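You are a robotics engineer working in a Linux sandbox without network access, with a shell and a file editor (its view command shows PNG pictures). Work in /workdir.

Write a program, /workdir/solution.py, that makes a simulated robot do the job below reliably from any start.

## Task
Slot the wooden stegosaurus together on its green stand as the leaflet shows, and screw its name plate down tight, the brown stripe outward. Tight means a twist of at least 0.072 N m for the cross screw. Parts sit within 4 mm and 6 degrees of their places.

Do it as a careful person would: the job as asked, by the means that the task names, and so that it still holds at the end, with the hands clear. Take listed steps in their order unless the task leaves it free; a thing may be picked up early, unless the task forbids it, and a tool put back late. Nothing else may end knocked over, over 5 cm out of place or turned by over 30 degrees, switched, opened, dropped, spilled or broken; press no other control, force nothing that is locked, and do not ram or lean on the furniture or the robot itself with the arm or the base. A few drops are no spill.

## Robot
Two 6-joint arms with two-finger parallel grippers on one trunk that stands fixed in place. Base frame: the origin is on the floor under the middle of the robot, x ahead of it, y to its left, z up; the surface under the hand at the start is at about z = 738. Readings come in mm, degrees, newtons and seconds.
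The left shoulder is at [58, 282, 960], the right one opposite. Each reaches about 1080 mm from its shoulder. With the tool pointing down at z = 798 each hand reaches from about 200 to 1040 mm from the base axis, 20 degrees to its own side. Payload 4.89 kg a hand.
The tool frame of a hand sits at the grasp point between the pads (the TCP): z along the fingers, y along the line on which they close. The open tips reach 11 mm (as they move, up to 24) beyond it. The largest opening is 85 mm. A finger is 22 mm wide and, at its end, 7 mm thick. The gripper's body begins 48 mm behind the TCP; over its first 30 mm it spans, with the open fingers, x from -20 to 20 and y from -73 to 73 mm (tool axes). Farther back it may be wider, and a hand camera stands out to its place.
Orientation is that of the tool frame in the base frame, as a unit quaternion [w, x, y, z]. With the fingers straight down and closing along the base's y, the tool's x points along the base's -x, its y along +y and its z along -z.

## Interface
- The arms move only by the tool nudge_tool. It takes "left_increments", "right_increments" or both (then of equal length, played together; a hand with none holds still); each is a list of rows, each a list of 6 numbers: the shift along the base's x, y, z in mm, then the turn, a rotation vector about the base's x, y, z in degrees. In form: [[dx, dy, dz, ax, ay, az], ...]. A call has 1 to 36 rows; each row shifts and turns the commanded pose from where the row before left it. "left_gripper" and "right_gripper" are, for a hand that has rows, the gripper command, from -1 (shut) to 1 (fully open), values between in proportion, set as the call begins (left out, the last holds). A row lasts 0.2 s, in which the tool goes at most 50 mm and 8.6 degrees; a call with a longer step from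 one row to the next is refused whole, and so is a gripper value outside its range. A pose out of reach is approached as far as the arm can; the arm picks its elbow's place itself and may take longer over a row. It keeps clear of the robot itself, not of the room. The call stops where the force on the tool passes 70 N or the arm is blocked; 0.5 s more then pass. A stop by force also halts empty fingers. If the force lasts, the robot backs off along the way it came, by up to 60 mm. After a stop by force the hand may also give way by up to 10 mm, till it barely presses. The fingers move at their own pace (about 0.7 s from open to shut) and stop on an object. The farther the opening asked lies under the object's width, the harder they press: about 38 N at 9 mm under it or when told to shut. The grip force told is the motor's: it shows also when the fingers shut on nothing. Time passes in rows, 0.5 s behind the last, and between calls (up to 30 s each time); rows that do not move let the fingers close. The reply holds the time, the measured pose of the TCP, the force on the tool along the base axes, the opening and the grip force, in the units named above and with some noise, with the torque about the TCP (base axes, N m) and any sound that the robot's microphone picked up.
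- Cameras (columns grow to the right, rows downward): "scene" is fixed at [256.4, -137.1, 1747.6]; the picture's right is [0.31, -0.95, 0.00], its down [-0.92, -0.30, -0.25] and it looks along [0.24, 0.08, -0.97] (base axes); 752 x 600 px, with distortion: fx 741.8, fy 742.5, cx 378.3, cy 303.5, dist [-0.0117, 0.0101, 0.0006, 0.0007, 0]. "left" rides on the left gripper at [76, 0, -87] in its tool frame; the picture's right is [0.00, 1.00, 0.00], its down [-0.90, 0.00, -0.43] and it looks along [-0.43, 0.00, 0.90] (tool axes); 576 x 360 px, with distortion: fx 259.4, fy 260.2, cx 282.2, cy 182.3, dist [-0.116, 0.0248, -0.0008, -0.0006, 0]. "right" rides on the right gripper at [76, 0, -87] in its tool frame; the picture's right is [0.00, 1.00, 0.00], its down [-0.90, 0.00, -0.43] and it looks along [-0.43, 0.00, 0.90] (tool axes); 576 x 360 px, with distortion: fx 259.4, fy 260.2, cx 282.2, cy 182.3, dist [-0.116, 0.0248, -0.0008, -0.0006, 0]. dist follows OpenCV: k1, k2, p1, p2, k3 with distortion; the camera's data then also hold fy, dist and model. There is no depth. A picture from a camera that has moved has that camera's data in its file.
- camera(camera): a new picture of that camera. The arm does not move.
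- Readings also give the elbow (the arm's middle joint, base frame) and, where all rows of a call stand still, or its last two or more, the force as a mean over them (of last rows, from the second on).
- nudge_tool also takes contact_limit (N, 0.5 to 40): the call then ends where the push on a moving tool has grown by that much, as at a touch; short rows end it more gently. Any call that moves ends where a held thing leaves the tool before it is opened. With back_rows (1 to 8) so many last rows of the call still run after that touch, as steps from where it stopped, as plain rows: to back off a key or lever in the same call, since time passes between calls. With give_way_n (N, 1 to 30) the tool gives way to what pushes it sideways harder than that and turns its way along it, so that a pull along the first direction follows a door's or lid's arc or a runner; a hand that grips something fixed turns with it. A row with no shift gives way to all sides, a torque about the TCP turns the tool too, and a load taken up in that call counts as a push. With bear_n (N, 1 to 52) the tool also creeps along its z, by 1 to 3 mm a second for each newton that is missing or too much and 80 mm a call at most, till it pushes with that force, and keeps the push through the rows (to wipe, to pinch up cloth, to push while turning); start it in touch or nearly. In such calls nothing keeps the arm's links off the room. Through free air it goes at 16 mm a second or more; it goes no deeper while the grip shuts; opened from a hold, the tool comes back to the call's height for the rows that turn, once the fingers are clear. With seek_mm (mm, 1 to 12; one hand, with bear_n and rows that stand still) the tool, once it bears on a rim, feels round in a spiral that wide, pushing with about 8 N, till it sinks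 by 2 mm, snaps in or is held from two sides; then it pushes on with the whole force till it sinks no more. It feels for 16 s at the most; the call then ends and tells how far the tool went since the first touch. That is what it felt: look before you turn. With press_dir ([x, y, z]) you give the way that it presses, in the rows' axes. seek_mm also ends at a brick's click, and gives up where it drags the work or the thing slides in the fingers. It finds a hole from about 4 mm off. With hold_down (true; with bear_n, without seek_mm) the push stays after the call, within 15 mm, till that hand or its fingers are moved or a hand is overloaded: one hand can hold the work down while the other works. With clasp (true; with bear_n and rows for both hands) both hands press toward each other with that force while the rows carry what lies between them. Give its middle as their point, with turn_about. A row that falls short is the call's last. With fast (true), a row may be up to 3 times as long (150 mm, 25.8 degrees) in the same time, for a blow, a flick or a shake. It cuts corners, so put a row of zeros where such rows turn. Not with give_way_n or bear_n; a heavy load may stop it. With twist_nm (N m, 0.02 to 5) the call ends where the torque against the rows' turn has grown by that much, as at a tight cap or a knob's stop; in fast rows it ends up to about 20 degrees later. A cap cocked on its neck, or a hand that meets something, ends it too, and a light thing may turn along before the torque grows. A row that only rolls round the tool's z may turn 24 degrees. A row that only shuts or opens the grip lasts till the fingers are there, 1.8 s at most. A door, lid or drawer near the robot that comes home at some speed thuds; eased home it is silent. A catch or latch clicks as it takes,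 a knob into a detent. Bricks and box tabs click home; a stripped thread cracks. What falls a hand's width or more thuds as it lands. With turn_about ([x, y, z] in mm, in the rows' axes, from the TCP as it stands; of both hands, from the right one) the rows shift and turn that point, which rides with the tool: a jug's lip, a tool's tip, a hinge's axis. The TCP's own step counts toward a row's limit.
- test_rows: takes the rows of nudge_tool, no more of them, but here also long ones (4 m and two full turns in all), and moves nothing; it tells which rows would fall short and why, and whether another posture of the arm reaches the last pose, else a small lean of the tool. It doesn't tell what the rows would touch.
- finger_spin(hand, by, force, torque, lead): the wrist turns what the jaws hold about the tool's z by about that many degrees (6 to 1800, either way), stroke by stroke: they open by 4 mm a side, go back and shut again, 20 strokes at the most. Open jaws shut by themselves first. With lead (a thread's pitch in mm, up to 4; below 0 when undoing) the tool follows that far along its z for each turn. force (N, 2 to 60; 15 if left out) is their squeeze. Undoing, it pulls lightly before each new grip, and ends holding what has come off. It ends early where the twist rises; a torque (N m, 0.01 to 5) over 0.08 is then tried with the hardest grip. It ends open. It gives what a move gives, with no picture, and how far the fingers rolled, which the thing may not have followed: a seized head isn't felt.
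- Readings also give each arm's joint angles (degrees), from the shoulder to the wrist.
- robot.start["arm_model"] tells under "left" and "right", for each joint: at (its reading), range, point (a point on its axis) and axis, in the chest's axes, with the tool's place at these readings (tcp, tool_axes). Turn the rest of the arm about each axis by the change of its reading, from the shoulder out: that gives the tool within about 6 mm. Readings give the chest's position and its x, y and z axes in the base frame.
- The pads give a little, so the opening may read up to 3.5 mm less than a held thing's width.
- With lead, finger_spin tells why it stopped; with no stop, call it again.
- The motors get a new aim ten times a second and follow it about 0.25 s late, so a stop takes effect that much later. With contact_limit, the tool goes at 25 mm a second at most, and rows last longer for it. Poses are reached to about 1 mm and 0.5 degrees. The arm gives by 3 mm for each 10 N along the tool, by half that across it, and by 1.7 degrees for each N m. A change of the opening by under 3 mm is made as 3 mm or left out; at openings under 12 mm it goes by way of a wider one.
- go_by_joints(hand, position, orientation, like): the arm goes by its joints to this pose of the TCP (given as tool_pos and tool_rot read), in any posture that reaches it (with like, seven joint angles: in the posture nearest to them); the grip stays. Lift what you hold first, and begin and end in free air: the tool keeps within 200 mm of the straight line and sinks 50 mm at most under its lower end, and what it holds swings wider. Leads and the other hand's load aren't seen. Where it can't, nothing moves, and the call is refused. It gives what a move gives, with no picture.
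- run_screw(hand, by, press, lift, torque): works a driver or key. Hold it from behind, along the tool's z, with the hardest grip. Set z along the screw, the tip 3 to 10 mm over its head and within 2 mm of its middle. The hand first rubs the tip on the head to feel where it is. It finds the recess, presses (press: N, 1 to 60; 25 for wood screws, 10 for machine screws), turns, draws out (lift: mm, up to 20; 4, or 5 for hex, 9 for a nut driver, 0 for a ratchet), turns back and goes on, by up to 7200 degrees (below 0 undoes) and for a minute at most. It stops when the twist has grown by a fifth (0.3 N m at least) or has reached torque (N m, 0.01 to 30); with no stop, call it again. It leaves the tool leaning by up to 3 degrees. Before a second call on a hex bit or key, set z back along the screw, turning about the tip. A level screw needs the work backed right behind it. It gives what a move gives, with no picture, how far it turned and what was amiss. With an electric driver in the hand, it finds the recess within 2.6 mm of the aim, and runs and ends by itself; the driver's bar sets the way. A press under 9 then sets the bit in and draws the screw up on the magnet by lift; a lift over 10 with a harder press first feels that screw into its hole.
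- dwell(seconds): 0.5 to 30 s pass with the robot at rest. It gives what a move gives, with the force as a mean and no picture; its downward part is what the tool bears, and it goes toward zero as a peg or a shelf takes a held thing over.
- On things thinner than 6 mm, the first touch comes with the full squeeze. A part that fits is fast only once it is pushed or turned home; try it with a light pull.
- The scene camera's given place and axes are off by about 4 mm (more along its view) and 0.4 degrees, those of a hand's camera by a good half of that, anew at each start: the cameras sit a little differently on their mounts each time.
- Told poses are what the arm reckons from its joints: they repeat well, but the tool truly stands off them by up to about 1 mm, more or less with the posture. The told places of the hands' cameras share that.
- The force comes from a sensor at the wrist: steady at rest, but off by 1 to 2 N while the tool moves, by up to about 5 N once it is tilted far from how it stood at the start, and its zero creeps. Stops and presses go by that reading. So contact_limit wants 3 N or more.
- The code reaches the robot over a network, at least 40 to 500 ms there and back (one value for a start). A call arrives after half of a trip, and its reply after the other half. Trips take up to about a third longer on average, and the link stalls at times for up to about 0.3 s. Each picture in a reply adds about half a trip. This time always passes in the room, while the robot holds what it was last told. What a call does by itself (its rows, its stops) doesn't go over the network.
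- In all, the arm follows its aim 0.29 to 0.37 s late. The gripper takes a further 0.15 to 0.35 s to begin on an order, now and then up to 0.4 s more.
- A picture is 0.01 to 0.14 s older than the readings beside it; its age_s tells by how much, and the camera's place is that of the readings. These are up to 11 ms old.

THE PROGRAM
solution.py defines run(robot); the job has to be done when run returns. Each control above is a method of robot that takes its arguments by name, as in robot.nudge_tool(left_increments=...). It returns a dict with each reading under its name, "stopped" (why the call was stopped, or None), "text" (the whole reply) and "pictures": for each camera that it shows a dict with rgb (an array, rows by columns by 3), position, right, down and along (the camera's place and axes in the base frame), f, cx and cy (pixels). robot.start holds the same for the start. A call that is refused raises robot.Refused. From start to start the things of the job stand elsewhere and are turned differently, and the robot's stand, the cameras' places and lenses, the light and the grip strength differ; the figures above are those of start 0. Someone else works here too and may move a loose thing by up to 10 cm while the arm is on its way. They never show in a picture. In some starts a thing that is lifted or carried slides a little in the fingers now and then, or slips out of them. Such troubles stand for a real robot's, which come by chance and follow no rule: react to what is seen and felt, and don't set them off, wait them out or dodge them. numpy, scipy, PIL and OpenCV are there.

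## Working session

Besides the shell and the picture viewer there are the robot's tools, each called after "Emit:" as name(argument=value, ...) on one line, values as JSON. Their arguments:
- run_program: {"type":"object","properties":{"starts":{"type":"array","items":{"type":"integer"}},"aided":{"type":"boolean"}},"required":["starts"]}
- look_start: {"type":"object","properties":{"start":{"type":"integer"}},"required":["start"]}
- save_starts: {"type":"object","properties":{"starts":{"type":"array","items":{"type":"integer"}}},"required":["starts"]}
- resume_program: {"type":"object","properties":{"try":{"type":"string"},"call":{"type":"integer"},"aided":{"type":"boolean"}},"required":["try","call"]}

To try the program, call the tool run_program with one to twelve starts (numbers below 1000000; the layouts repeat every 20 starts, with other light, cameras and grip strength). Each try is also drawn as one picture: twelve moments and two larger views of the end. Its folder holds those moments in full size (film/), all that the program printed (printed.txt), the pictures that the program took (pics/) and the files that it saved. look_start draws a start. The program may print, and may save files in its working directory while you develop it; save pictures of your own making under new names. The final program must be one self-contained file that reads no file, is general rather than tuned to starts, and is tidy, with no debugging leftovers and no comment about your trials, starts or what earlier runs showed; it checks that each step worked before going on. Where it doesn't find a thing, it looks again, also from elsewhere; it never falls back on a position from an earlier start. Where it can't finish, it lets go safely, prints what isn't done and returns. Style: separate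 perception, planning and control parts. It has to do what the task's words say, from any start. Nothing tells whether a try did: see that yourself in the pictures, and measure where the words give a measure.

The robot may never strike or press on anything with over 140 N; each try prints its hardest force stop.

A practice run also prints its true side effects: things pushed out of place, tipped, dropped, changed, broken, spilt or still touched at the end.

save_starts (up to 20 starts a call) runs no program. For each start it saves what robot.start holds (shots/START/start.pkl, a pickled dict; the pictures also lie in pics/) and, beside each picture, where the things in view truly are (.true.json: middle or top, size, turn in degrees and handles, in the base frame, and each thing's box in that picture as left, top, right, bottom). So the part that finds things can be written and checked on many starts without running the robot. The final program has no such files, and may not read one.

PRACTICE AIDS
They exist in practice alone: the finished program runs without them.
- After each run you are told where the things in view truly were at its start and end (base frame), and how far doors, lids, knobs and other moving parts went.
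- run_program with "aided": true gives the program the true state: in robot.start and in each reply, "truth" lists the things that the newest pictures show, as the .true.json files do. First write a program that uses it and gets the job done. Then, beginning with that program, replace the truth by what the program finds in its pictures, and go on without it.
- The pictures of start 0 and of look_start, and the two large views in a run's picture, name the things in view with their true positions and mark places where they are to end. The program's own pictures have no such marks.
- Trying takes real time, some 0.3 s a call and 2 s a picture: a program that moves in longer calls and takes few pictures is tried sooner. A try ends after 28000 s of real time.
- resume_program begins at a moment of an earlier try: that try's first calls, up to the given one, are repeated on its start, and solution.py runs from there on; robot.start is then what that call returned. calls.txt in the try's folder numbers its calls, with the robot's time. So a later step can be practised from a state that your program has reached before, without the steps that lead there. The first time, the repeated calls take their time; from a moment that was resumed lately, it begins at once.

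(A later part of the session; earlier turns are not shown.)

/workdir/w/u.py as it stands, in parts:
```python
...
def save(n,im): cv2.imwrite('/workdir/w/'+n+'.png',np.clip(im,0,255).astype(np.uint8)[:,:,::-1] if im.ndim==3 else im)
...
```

```bash
cd /workdir/w; cat src/65_fitting.py
```

```text
class Fitting:
    """Brings what an arm holds to one of its seat's goals, while the other hand's camera looks on from the side."""

    TAPS = spiral(0.8, 9)
    FINGER_ROOM = 13.0

    def __init__(self, rig, arm, seat, goal):
        self.rig, self.world, self.arm, self.seat, self.part = rig, rig.world, arm, seat, arm.load
        self.base, self.helper = self.world.bodies[seat.base], self.world.other(arm)
        self.place = inverse(self.base.pose) @ goal
        self.mates = [self.world.bodies[name] for name in seat.mates]
        self.attempt, self.free_force, self.post = 0, np.zeros(3), None

    def goal(self, height=0.0):
        return self.base.pose @ self.place @ shift(z=height)

    def tool(self, height, offset=np.eye(4)):
        return self.goal(height) @ offset @ inverse(self.arm.hold)

    def miss(self, point=(0, 0, 0)):
        """How far a point of the part is from where it belongs, in the part's axes."""
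        return apply(inverse(self.goal()) @ self.part.pose, point) - point

    @property
    def levers(self):
        """Whether a push may lever the backbone off the legs."""
        return self.part.name in OVERHANGING and not self.helper.pinning

    def state(self, what): note("  ", what, inverse(self.goal()) @ self.part.pose, self.arm.force - self.free_force) #DEV
    def do(self):
        self.approach()
        for self.attempt in range(3):
            self.hover(self.seat.depth + 5)
            if self.enter() and self.press():
                self.release()
                return
            self.draw_out(self.seat.depth + 5)
            self.let_up()
        raise Fumble(f"the {self.part.name} didn't go in")

    def approach(self):
        _TAG[0] = "put " + self.part.name #DEV
        self.rig.travel(self.arm, self.tool(self.seat.rise))
        self.arm.bound = self.tool(0)
        self.sight(self.watch())

    def watch(self):
        """Posts the other hand where it sees the part and its joint; gives its picture, if any, in a list."""
        cloud = self.part.shape.cloud
        joint = cloud[np.abs(cloud[:, 2] - self.seat.joint) < 14]
        points = apply(self.goal(self.seat.depth + 6), np.vstack([p[::max(1, len(p) // 25)] for p in (cloud, joint)]))
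        closing, distance = bearing(self.arm.pose[:3, 1]), max(160.0, 0.85 * norm(np.ptp(points, axis=0)))
        stations = [(closing + side + swing, elevation, distance * scale)
                    for swings, scale in (((0, 20, -20), 1), ((0, 20, -20), 1.35), ((40, -40, 60, -60), 1.2))
                    for elevation in (28, 42) for swing in swings for side in (0, 180)]
        self.helper.set_fingers(FULL_OPENING)
        watching = self.rig.look(self.helper, points, stations, subject=self.part)
        self.post = self.helper.pose if watching else None
        return watching

    def pictures(self, watching=None):
        posted = self.post is not None and is_near(self.helper.pose, self.post, 5, 2)
        return [self.rig.picture(self.arm)], watching or ([self.rig.picture(self.helper)] if posted else [])

    def sight(self, watching=None):
        own, watching = self.pictures(watching)
        sight_in(self.arm, own, watching, self.base.root, self.mates, self.world)
        for body, least in [(self.base.root, LIKELY), *[(mate, LIKELY / 2) for mate in self.mates]]:
            if evidence(body, own + watching, self.world.besides()) < least:
                raise Missing(body)

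    def hover(self, height):
        self.arm.feel(self.tool(height), 2.0)
        self.sight()
        self.free_force = self.arm.weigh()

    def hold_down(self):
        return self.rig.steady(self.helper, self.part)

    def brace(self):
        """Gets ready for a pull on the part."""
        self.hold_down()

    def let_up(self):
        if self.helper.pinning:
            self.helper.unpin()
            self.watch()

    def draw_out(self, height):
        """Lifts the part. Where a tight fit takes the stand along, the other hand has to hold that down."""
        engaged = self.arm.pose
        free = raised(engaged, max(0.0, height - self.miss()[2]))
        self.arm.follow([free], 2.0)
        if self.base.root.name == "stand" and not self.helper.pinning and self.arm.weigh()[2] < self.free_force[2] - 0.9:
            note("hangs", self.free_force, self.arm.force) #DEV
            self.arm.feel(engaged, 2.0, 6.0)
            self.brace()
            self.arm.follow([free], 2.0)
            self.let_up()
            self.sight()

    def is_in(self):
        if self.levers:
            self.sight()
        return self.miss()[2] < self.seat.bite - 2.2

    def enter(self):
        """Taps on the seat, at the aim and then round it, and tells whether the part has sunk in."""
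        for aside in self.TAPS:
            if self.miss()[2] < self.seat.depth + 2:
                self.draw_out(self.seat.depth + 3)
            self.tap(aside, 5.0)
            if self.is_in():
                return True
        return False

    def line_up(self, height, aside=(0, 0)):
        """Lowers the part to that height, over again till it gets there in line: going on down, the arm then stays so."""
        goal = raised(self.goal(self.seat.bite) @ shift(*aside), height - self.seat.bite)
        for _ in range(5):
            self.arm.aim, tool = self.arm.pose, goal @ inverse(self.arm.hold)
            touched = self.arm.follow([raised(tool, 2.5), tool], 1.3, contact_limit=5.0)
            if touched or norm((apply(self.part.pose, self.seat.joint * UP) - apply(goal, self.seat.joint * UP))[:2]) < 0.35:
                break
        self.state("lined %d" % _) #DEV

    def tap(self, aside, force):
        lowest, force = (self.seat.bite - 4.5, 5.0) if self.levers else (self.seat.bite - 8, force)
        self.line_up(self.seat.depth + 3, aside)
        self.arm.feel(raised(self.arm.aim, lowest - self.miss()[2]), 0.9, force)
        self.state("tap") #DEV

    def press(self):
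        """Pushes the part home, rocking it if it binds, and tells whether it went."""
        force = 5.0 if self.levers else 9.0
        for rock in (0, 1.2, -1.2):
            pose = self.part.pose @ about((0, 0, self.seat.joint), turn(rock, rock))
            self.arm.feel(raised(pose, -self.miss()[2] - Arm.GIVE * force) @ inverse(self.arm.hold), 0.8, force)
            self.state("pressed") #DEV
            if self.miss()[2] < 2:
                break
        return self.miss()[2] < self.seat.bite - 4

    def release(self):
        self.arm.let_go(self.FINGER_ROOM)
        self.part.base = self.base
        self.arm.lift()
        self.finish()
        self.let_up()
        self.check()

    def finish(self):
        """What is left to do once the fingers are off the part."""

    def check(self):
        own, watching = self.pictures()
        fit_root(self.base.root, own, watching, self.world)
        for part in self.mates + [self.part]:
            fit_play(part, own + watching, self.world)
        note("seated", *[x for b in [self.part] + self.mates for x in (b.name, evidence(b, own + watching, self.world.besides()), inverse(SEATS[b.name].nearest(self.world, b)) @ b.pose)]); note_truth(self.part.name, *[b.name for b in self.mates]) #DEV
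        if not self.shows_in(own + watching):
            raise Missing(self.part)

    def shows_in(self, pictures):
        return evidence(self.part, pictures, self.world.besides()) > LIKELY


class JointFitting(Fitting):
    """Joins wood to wood. A joint grips more firmly than the work weighs, so the other hand holds that where it has to."""

    def do(self):
        """After a mishap, a part that is caught in its joint is left there."""
        try:
            super().do()
        except Trouble:
            if self.arm.load and self.is_caught():
                self.leave()
            raise

    def leave(self):
        self.part.lost = True
        self.arm.let_go()

    def is_caught(self):
        return self.seat.has_caught(self.world, self.part)

    def hover(self, height):
        if not self.is_caught():
            super().hover(height)
        if self.levers:
            before = self.rig.picture(self.arm)
            if self.hold_down():
                follow_sway(self.base, before, self.rig.picture(self.arm), self.world)

    def brace(self):
        if not self.hold_down():
            self.leave()
            raise Trouble(f"the {self.part.name} is stuck")

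    def draw_out(self, height):
        if self.is_caught():
            self.brace()
        super().draw_out(height)


class NotchFitting(JointFitting):
    """Crossed notches. Where only one of them takes the other board, the part sticks half way and can slide along that."""

    def approach(self):
        """A part that is caught in its joint already is only turned square there."""
        if not self.is_caught():
            super().approach()
            return
        self.free_force = self.arm.weigh()
        askew = rotation_between(self.goal(), self.part.pose)[2]
        self.arm.feel(about(self.part.pose[:3, 3], turn(z=-askew)) @ self.arm.pose, 1.0, 8.0)
        self.arm.bound = self.tool(0)
        self.sight(self.watch())

    def enter(self):
        return (self.is_caught() or self.start()) and self.work_in()

    def start(self):
        """Sets the part into the mouth of its joint, and tells whether it is there."""
        raise NotImplementedError

    def is_in(self):
        return super().is_in() and self.seat.height(self.world, self.part) < self.seat.bite - 2.2

    def work_in(self):
        """Gets a part that sticks half way into its joint, and tells whether it went."""
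        if not self.is_in():
            self.sight()
            across = self.miss((self.seat.joint - NOTCH_DEPTH) * UP)[1]
            sidles = [functools.partial(self.sidle, step * np.sign(across)) for step in (0, -1.5, 1.5, -3, 3)]
            first = 2 * (abs(across) > 0.8)
            for remedy in sidles[:first] + [self.rub] + sidles[max(1, first):]:
                remedy()
                if self.is_in():
                    break
        return self.is_in()

    def sidle(self, across):
        """Walks the part to that place across the back by rocking it, which overcomes the joint's grip, and pushes on it."""
        pivot, room = (self.seat.joint - NOTCH_DEPTH / 2) * UP, Room(self.world, self.arm)
        stroke = (across - self.miss(pivot)[1]) * self.goal()[:3, 1]

        def rocked(share, angle):
            return shift(*share * stroke + UP) @ self.part.pose @ about(pivot, turn(x=angle)) @ inverse(self.arm.hold)

        ends = [next((side * angle for angle in (6, 4, 2) if room.clearance(rocked(0, side * angle), loaded=False) > 2), 0) for side in (1, -1)]
        shares = np.linspace(0, 1, 4 + int(6 * norm(stroke)))
        self.arm.follow([rocked(share, ends[i % 2]) for i, share in enumerate(shares)] + [rocked(1, 0)], 4.0)
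        self.state("sidled %s %s" % (across, ends)) #DEV
        self.arm.feel(raised(self.arm.aim, -8), 0.8, 5.0 if self.levers else 9.0)
        self.sight()
        self.state("pushed") #DEV

    def rub(self):
        """Slides the part along the back, while the other hand holds the work."""
        pinned = self.helper.pinning
        self.hold_down()
        way = self.goal()[:3, 0] * (-1 if self.miss(self.seat.joint * UP)[0] > 0 else 1)
        self.arm.rub(way, 4.0 if self.levers else 7.0, self.free_force, self.is_in)
        self.state("eased") #DEV
        if not pinned:
            self.let_up()
        self.sight()


class RibFitting(NotchFitting):
    """The notches in the back are flared on their uphill side."""

    def start(self):
        before, behind = np.interp(self.place[0, 3] + np.array([-0.6, 0.6]), list(BACK_LINE), list(BACK_LINE.values()))
        self.tap((self.place[0, 0] * (behind - before), 0), 8.0)
        return True


class TailFitting(RibFitting):
    """The tail's middle ends flush with the back, so the fingers only start it in its joint; it is pushed home afterward."""

    FINGER_ROOM = 8.0

    def press(self):
        self.arm.follow([raised(self.arm.pose, max(0.0, TAIL_START - self.miss()[2]))])
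        self.state("started") #DEV
        return True

    def finish(self):
        self.rig.bear_on(self.arm, self.part, 5.0 if self.levers else 14.0)
        self.arm.unpin()


class LegFitting(JointFitting):
    """The feet have no lead-in: leaning, they find the slot with one edge, which is then pushed to its wall and righted."""

    TAPS = spiral(0.42, 12)

    def leaning(self, side, angle, across=0.0, along=0.0, height=0.0):
        lean = about((side * BOARD / 2, 0, 0), turn(y=side * angle))
        return self.tool(self.seat.depth + height, shift(side * across, along) @ lean)

    def choose_lean(self):
        for angle, alone in itertools.product((25, 18, 12), (False, True)):
            room = Room(self.world, self.arm, alone=alone)
            for side in (1, -1):
                if all(room.clearance(self.leaning(side, angle, height=z), loaded=False) > Room.MARGIN for z in (-3, 8)):
                    if alone:
                        self.rig.park(self.helper)
                    return side, angle
        return None

    def enter(self):
        choice = self.choose_lean()
        if not choice:
            return super().enter()
        side, angle = choice
        self.arm.move(self.leaning(side, angle, -1.7, 0, 7))
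        for along in (0, 0.7, -0.7, 0, 1.4, -1.4):
            self.arm.feel(self.leaning(side, angle, -1.7, along, 2), 2.0)
            self.arm.feel(self.leaning(side, angle, -1.7, along, -4), 0.6, 3.0)
            _, along, height = self.miss((side * BOARD / 2, 0, 0)) - self.seat.depth * UP
            note("   tap", angle, along, height) #DEV
            if height > 2.5:
                return False
            if height < -0.036 * angle:
                break
        way = [(1, -0.7), (1, 0.3)] + [(1 - share, 1.3 + 1.2 * share) for share in np.linspace(0, 1, 11)]
        self.arm.follow([self.leaning(side, share * angle, across, along, height - 0.3) for share, across in way])
        self.arm.feel(raised(self.arm.aim, -7), 0.8, 9.0)
        self.state("rolled") #DEV
        return self.miss()[2] < self.seat.depth - 3


class BackboneFitting(NotchFitting):
    """The legs rock in their slots, so the backbone is drawn along their tops, beside their notches, till they are in its own."""

    def offset(self, height, along, across=3.0, pitch=-0.8):
        return self.tool(self.seat.depth + height, shift(along, across) @ about((0, 0, self.seat.joint), turn(y=pitch)))

    def draw_out(self, height):
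        """A pull would take the legs out of the stand."""
        if self.is_caught():
            raise Trouble("the backbone is stuck")
        super().draw_out(height)

    def start(self):
        if any(SEATS[legs.name].height(self.world, legs) > 2.5 for legs in self.mates):
            raise Trouble("the legs have come up in their slots")
        start = -4.5 - self.attempt
        self.arm.feel(self.offset(5, start), 2.0)
        self.arm.feel(self.offset(-4, start), 0.6, 3.0)
        self.state("touch") #DEV
        touch = self.miss()[2] - self.seat.depth
        way = [self.offset(touch - 0.8, start), self.offset(-0.7, -1), self.offset(-1, 3), self.offset(-2, 6)]
        self.arm.follow(way + [self.offset(-6, 4, 2.5, 0)], 0.7, contact_limit=14.0)
        self.state("swept") #DEV
        if self.miss()[2] > self.seat.depth - 2:
            return False
        self.sight()
        self.arm.follow([self.offset(-11.5, 0, -0.8, 0), self.offset(-19, 0, -0.4, 0)], 0.7, contact_limit=10.0)
        self.sight()
        self.state("bridge") #DEV
        return True


class PlateFitting(Fitting):
    """The plate is only laid down, with its holes over those of the stand."""

    def watch(self):
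        return []

    def enter(self):
        self.line_up(3)
        self.arm.feel(raised(self.arm.aim, -7), 0.6, 3.0)
        self.state("laid") #DEV
        return self.miss()[2] < 4

    def press(self):
        return True

    def finish(self):
        self.part.pose = self.goal()

    def shows_in(self, pictures):
        return super().shows_in(pictures) and stripe_contrast(self.part, pictures, self.world.besides()) > STRIPED


class ScrewFitting(Fitting):
    """The screw drops as far as its thread, which the fingers then start."""

    def watch(self):
        return []

    def sight(self, watching=None):
        """The shiny screw shows poorly, so the first taps go by how it was gripped."""
        super().sight()
        if not self.attempt:
            self.arm.hold = self.arm.gripped

    def enter(self):
        on_plate = apply(inverse(self.place), self.place[:3, 3] * (0.8, 1, 1))
        self.arm.feel(self.tool(self.seat.depth + 6, shift(*on_plate)), 2.0)
        self.arm.feel(self.tool(0, shift(*on_plate)), 0.6, 3.0)
        self.state("gauge") #DEV
        self.arm.hold = self.arm.hold @ shift(z=self.seat.depth - self.miss()[2])
        self.arm.gripped, self.part.pose = self.arm.hold, self.arm.pose @ self.arm.hold
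        hole = apply(inverse(self.goal()) @ self.mates[0].pose, (self.place[0, 3], 0, 0))
        if not self.sink_below(self.seat.depth, hole + spiral(0.8, 16)):
            return False
        middle = 0.8 * (self.miss() - hole)
        return self.sink_below(self.seat.depth - PLATE_HEIGHT, [*(middle + spiral(0.5, 18)), middle])

    def sink_below(self, level, places):
        """Taps at these places till the tip has passed a level: that of the plate's top, or that of the stand's."""
        for x, y, _ in places:
            if self.miss()[2] > level - 1.5:
                self.arm.follow([raised(self.arm.aim, 1.2), self.tool(level + 1.5, shift(x, y))], 3.0)
                self.arm.feel(self.tool(-3, shift(x, y)), 0.5, 3.0)
                self.state("tap") #DEV
        return self.miss()[2] <= level - 1.5

    def press(self):
        head = apply(self.part.pose, (SHANK_LENGTH - 0.5 - max(0.0, self.miss()[2])) * UP)
        upright = frame(head + finger_reach(SCREW_HEAD) * UP, -UP, self.arm.pose[:3, 1])
        self.arm.let_go()
        if self.arm.chain.solve(upright) is not None and not self.arm.feel(upright, 2.0):
            self.arm.call("finger_spin", hand=self.arm.side, by=900, force=15, lead=THREAD_PITCH, torque=0.03)
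        return True

    def shows_in(self, pictures):
        return is_filled(self.part.name, self.mates[0], pictures)


class Tightening(Fitting):
    """Works the screwdriver that an arm holds till a screw is tight."""

    TORQUE, RECESS_DEPTH, SUNK_IN_BARE_HOLE = 0.14, 4.0, 4.5

    def __init__(self, rig, arm, screw, goal):
        super().__init__(rig, arm, self.seat_on(screw), goal)
        self.screw = screw

    @staticmethod
    def seat_on(screw):
        return Seat("stand", raised(SEATS[screw.name].pose, SCREW_LENGTH - THREAD_DEPTH), 0, 25, (), turns=ANY_WAY)

    @staticmethod
    def has_slid(arm):
        """Whether the screwdriver's tip is too far from where the work needs it."""
        miss = arm.hold[:3, 3] - inverse(grips_of("screwdriver")[0].tool)[:3, 3]
        return norm(miss[:2]) > 6 or abs(miss[2]) > 12

    def slacken(self, free_torque):
        """Yields to the twist that is left, which would make the bit bind in the recess."""
        for _ in range(3):
            twist = self.arm.torque[2] - free_torque
            if abs(twist) > 0.05:
                self.arm.follow([self.part.pose @ turn(z=1.5 * np.sign(twist)) @ inverse(self.arm.hold)])
                note("   slack", twist, self.arm.torque[2] - free_torque) #DEV

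    def do(self):
        self.approach()
        for _ in range(8):
            self.hover(THREAD_DEPTH + 3)
            if self.has_slid(self.arm):
                raise Trouble("the screwdriver has slid in the fingers")
            self.rig.park(self.helper)
            self.arm.feel(self.tool(THREAD_DEPTH + 3), 2.0)
            free_torque = self.arm.torque[2]
            reply = self.arm.call("run_screw", hand=self.arm.side, by=2400, press=10, lift=4, torque=self.TORQUE)
            self.state("driven") #DEV
            stalled, sunk = "twist" in (reply["stopped"] or ""), -self.miss()[2] - self.RECESS_DEPTH
            self.slacken(free_torque)
            self.draw_out(THREAD_DEPTH + 5)
            note_truth("cross", "plate") #DEV
            if sunk > self.SUNK_IN_BARE_HOLE:
                break
            if stalled and sunk > -2:
                self.arm.bound = None
                return
        self.screw.lost = True
        raise Trouble(f"the {self.screw.name} didn't get tight")


FITTINGS = {"name plate": PlateFitting, "screw 1": ScrewFitting, "screw 2": ScrewFitting, "screwdriver": Fitting,
            "short legs": LegFitting, "tall legs": LegFitting, "backbone": BackboneFitting, "tail spikes": TailFitting,
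            "head": JointFitting}
```

```bash
cd /workdir/w; cat > m.py <<'E'
import sys,glob
from PIL import Image, ImageDraw
cols=int(sys.argv[1]); run=sys.argv[2]; ims=[]
for n in sys.argv[3:]:
    f=glob.glob(f'../runs/{run}/pics/{int(n):03d}_*.png')[0]
    im=Image.open(f).convert('RGB').resize((576,360)); ImageDraw.Draw(im).text((4,4),f.split('/')[-1],fill=(255,255,0)); ims.append(im)
rows=-(-len(ims)//cols); S=Image.new('RGB',(576*cols,360*rows))
for i,im in enumerate(ims): S.paste(im,(576*(i%cols),360*(i//cols)))
S.save('a.png')
E
python m.py 3 063_start142 440 443 454 455 463 465 482 486 495 496 498 499; sed -n 395,530p ../runs/063_start142/calls.txt | awk '{printf "%s:%s:%s ", $1,$2,substr($4,1,3)}'
```

```text
395:1215.7:nud 396:1217.3:nud 397:1219.3:nud 398:1220.9:nud 399:1224.7:nud 400:1226.3:nud 401:1230.3:nud 402:1230.6:cam 403:1231.0:cam 404:1232.9:nud 405:1235.9:nud 406:1237.3:nud 407:1239.0:nud 408:1240.8:nud 409:1244.7:nud 410:1247.7:nud 411:1247.9:cam 412:1250.5:nud 413:1250.7:cam 414:1252.6:dwe 415:1254.6:nud 416:1258.2:nud 417:1260.1:nud 418:1263.7:nud 419:1265.2:nud 420:1267.3:nud 421:1268.8:nud 422:1272.2:nud 423:1273.8:nud 424:1275.2:nud 425:1337.2:fin 426:1338.6:nud 427:1340.4:nud 428:1340.7:cam 429:1346.2:nud 430:1347.8:nud 431:1350.3:nud 432:1350.5:cam 433:1352.4:nud 434:1355.5:nud 435:1357.6:nud 436:1359.6:nud 437:1361.2:nud 438:1364.0:nud 439:1365.9:nud 440:1371.2:nud 441:1371.5:cam 442:1371.8:cam 443:1375.4:nud 444:1375.6:cam 445:1376.0:cam 446:1378.2:dwe 447:1382.3:nud 448:1383.8:nud 449:1444.1:run 450:1446.0:nud 451:1447.5:dwe 452:1449.3:nud 453:1451.2:nud 454:1459.0:nud 455:1462.9:nud 456:1466.0:nud 457:1468.0:nud 458:1469.8:nud 459:1472.7:nud 460:1474.5:nud 461:1480.9:nud 462:1481.1:cam 463:1481.5:cam 464:1481.9:cam 465:1486.5:nud 466:1486.8:cam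 467:1487.2:cam 468:1489.4:dwe 469:1494.0:nud 470:1495.4:nud 471:1532.3:run 472:1534.8:nud 473:1536.3:dwe 474:1540.4:nud 475:1540.7:cam 476:1542.7:dwe 477:1544.5:nud 478:1569.2:run 479:1572.1:nud 480:1573.6:dwe 481:1576.2:nud 482:1582.6:nud 483:1582.9:cam 484:1583.3:cam 485:1587.0:nud 486:1587.3:cam 487:1587.7:cam 488:1590.0:dwe 489:1594.2:nud 490:1595.3:nud 491:1634.7:run 492:1636.9:nud 493:1638.4:dwe 494:1642.9:nud 495:1643.1:cam 496:1645.1:dwe 497:1646.7:nud 498:1703.5:run 499:1706.0:nud 500:1707.5:dwe 501:1711.9:nud 502:1712.2:cam 503:1714.2:dwe 504:1715.8:nud 505:1748.0:run 506:1750.8:nud 507:1752.3:dwe 508:1754.5:nud 509:1762.1:nud 510:1762.3:cam 511:1762.7:cam 512:1766.0:nud 513:1766.2:cam 514:1766.6:cam 515:1768.8:dwe 516:1770.4:nud 517:1778.5:nud 518:1781.4:nud 519:1782.8:nud 520:1784.8:nud 521:1785.1:cam 522:1785.5:cam 523:1791.6:nud 524:1793.0:nud 525:1797.5:nud 526:1797.7:cam 527:1799.3:nud 528:1802.5:nud 529:1802.7:cam 530:1806.2:nud 
```

View /workdir/w/a.png

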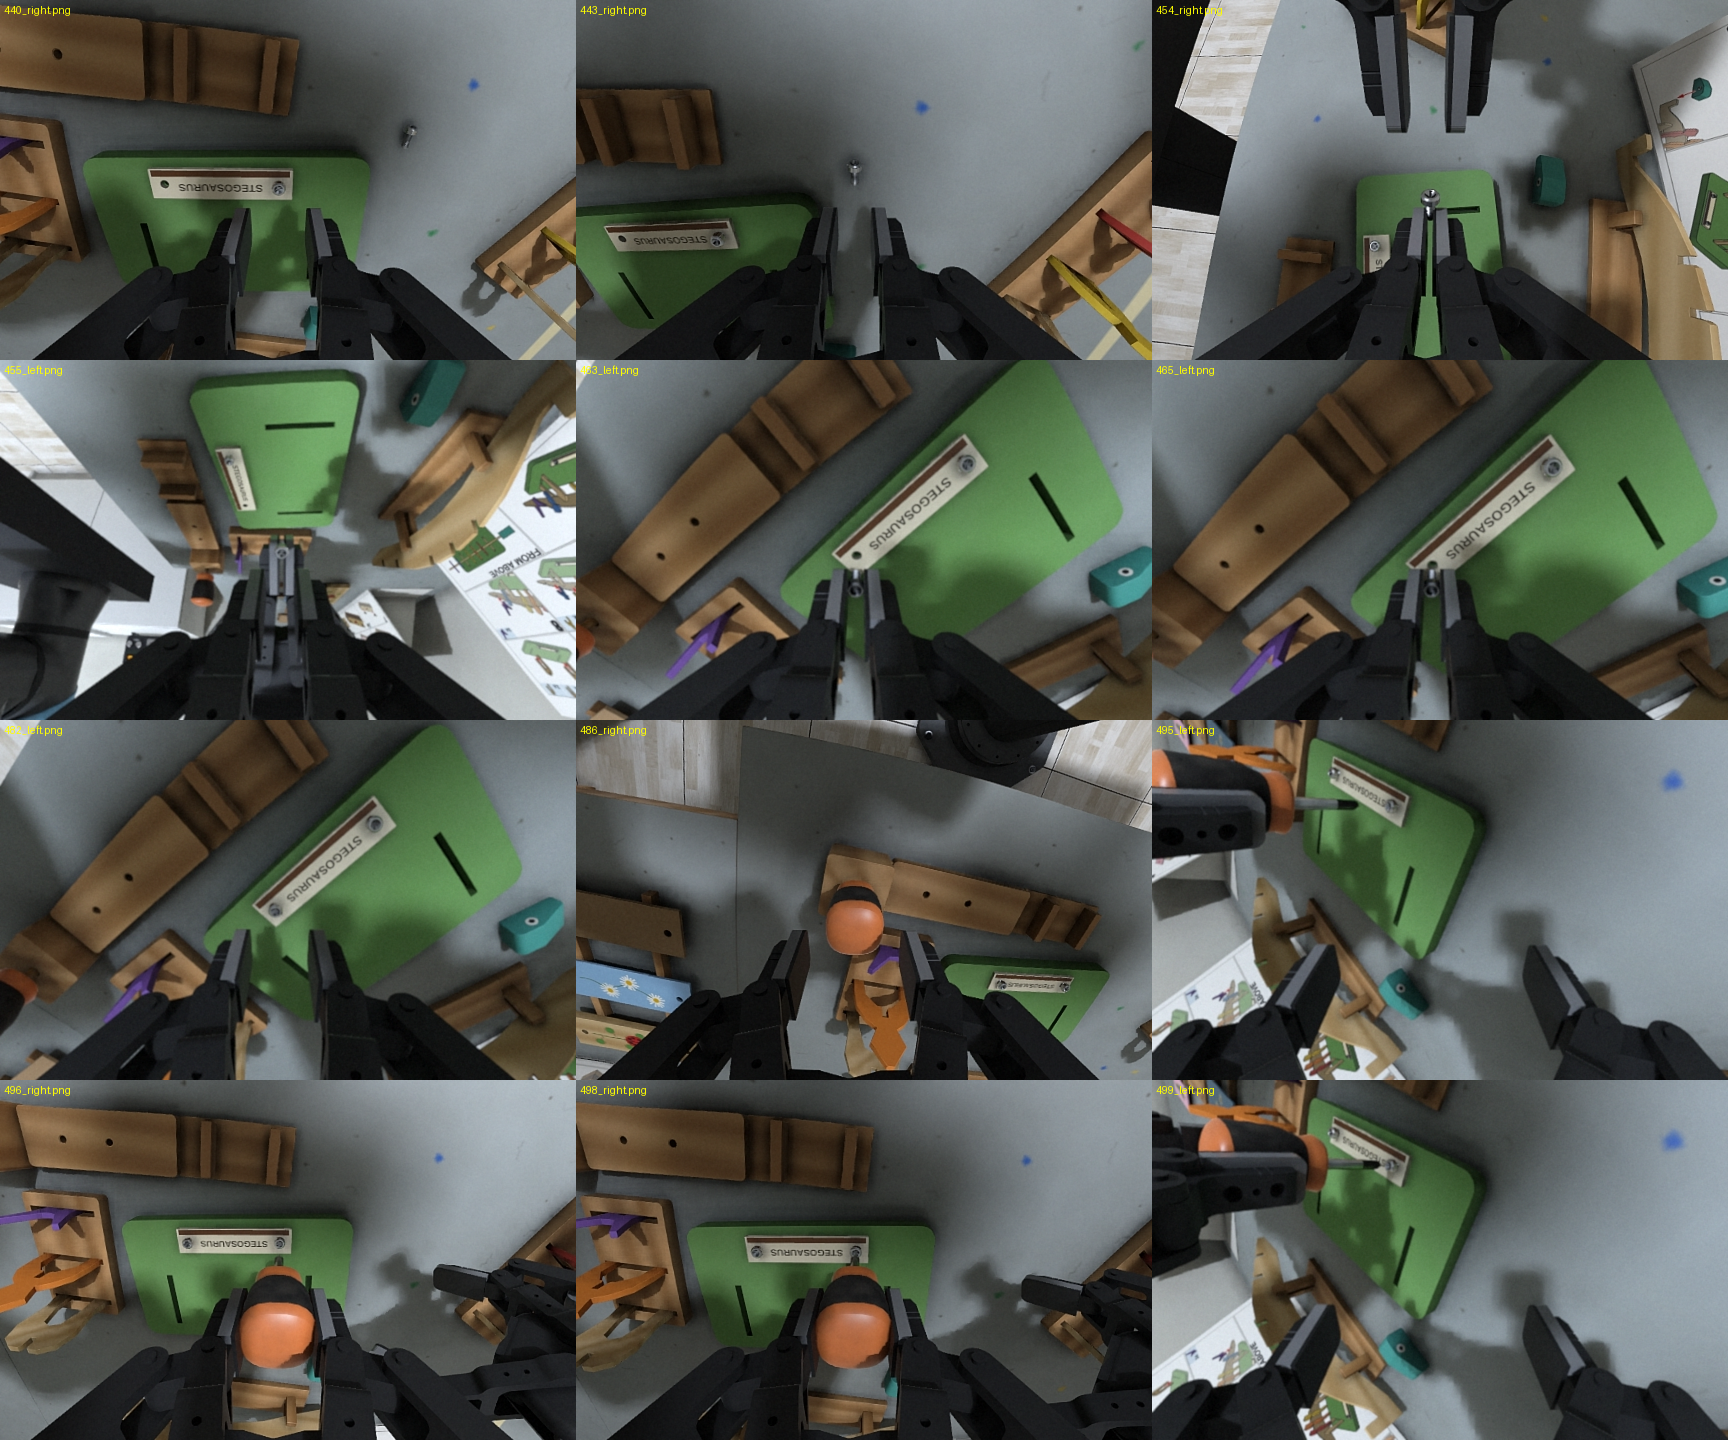

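```bash
cd /workdir/w; python m.py 3 063_start142 517 518 519 521 531 539 552 559 568 569 571 572 579 580 584
```

```text
(no output)
```

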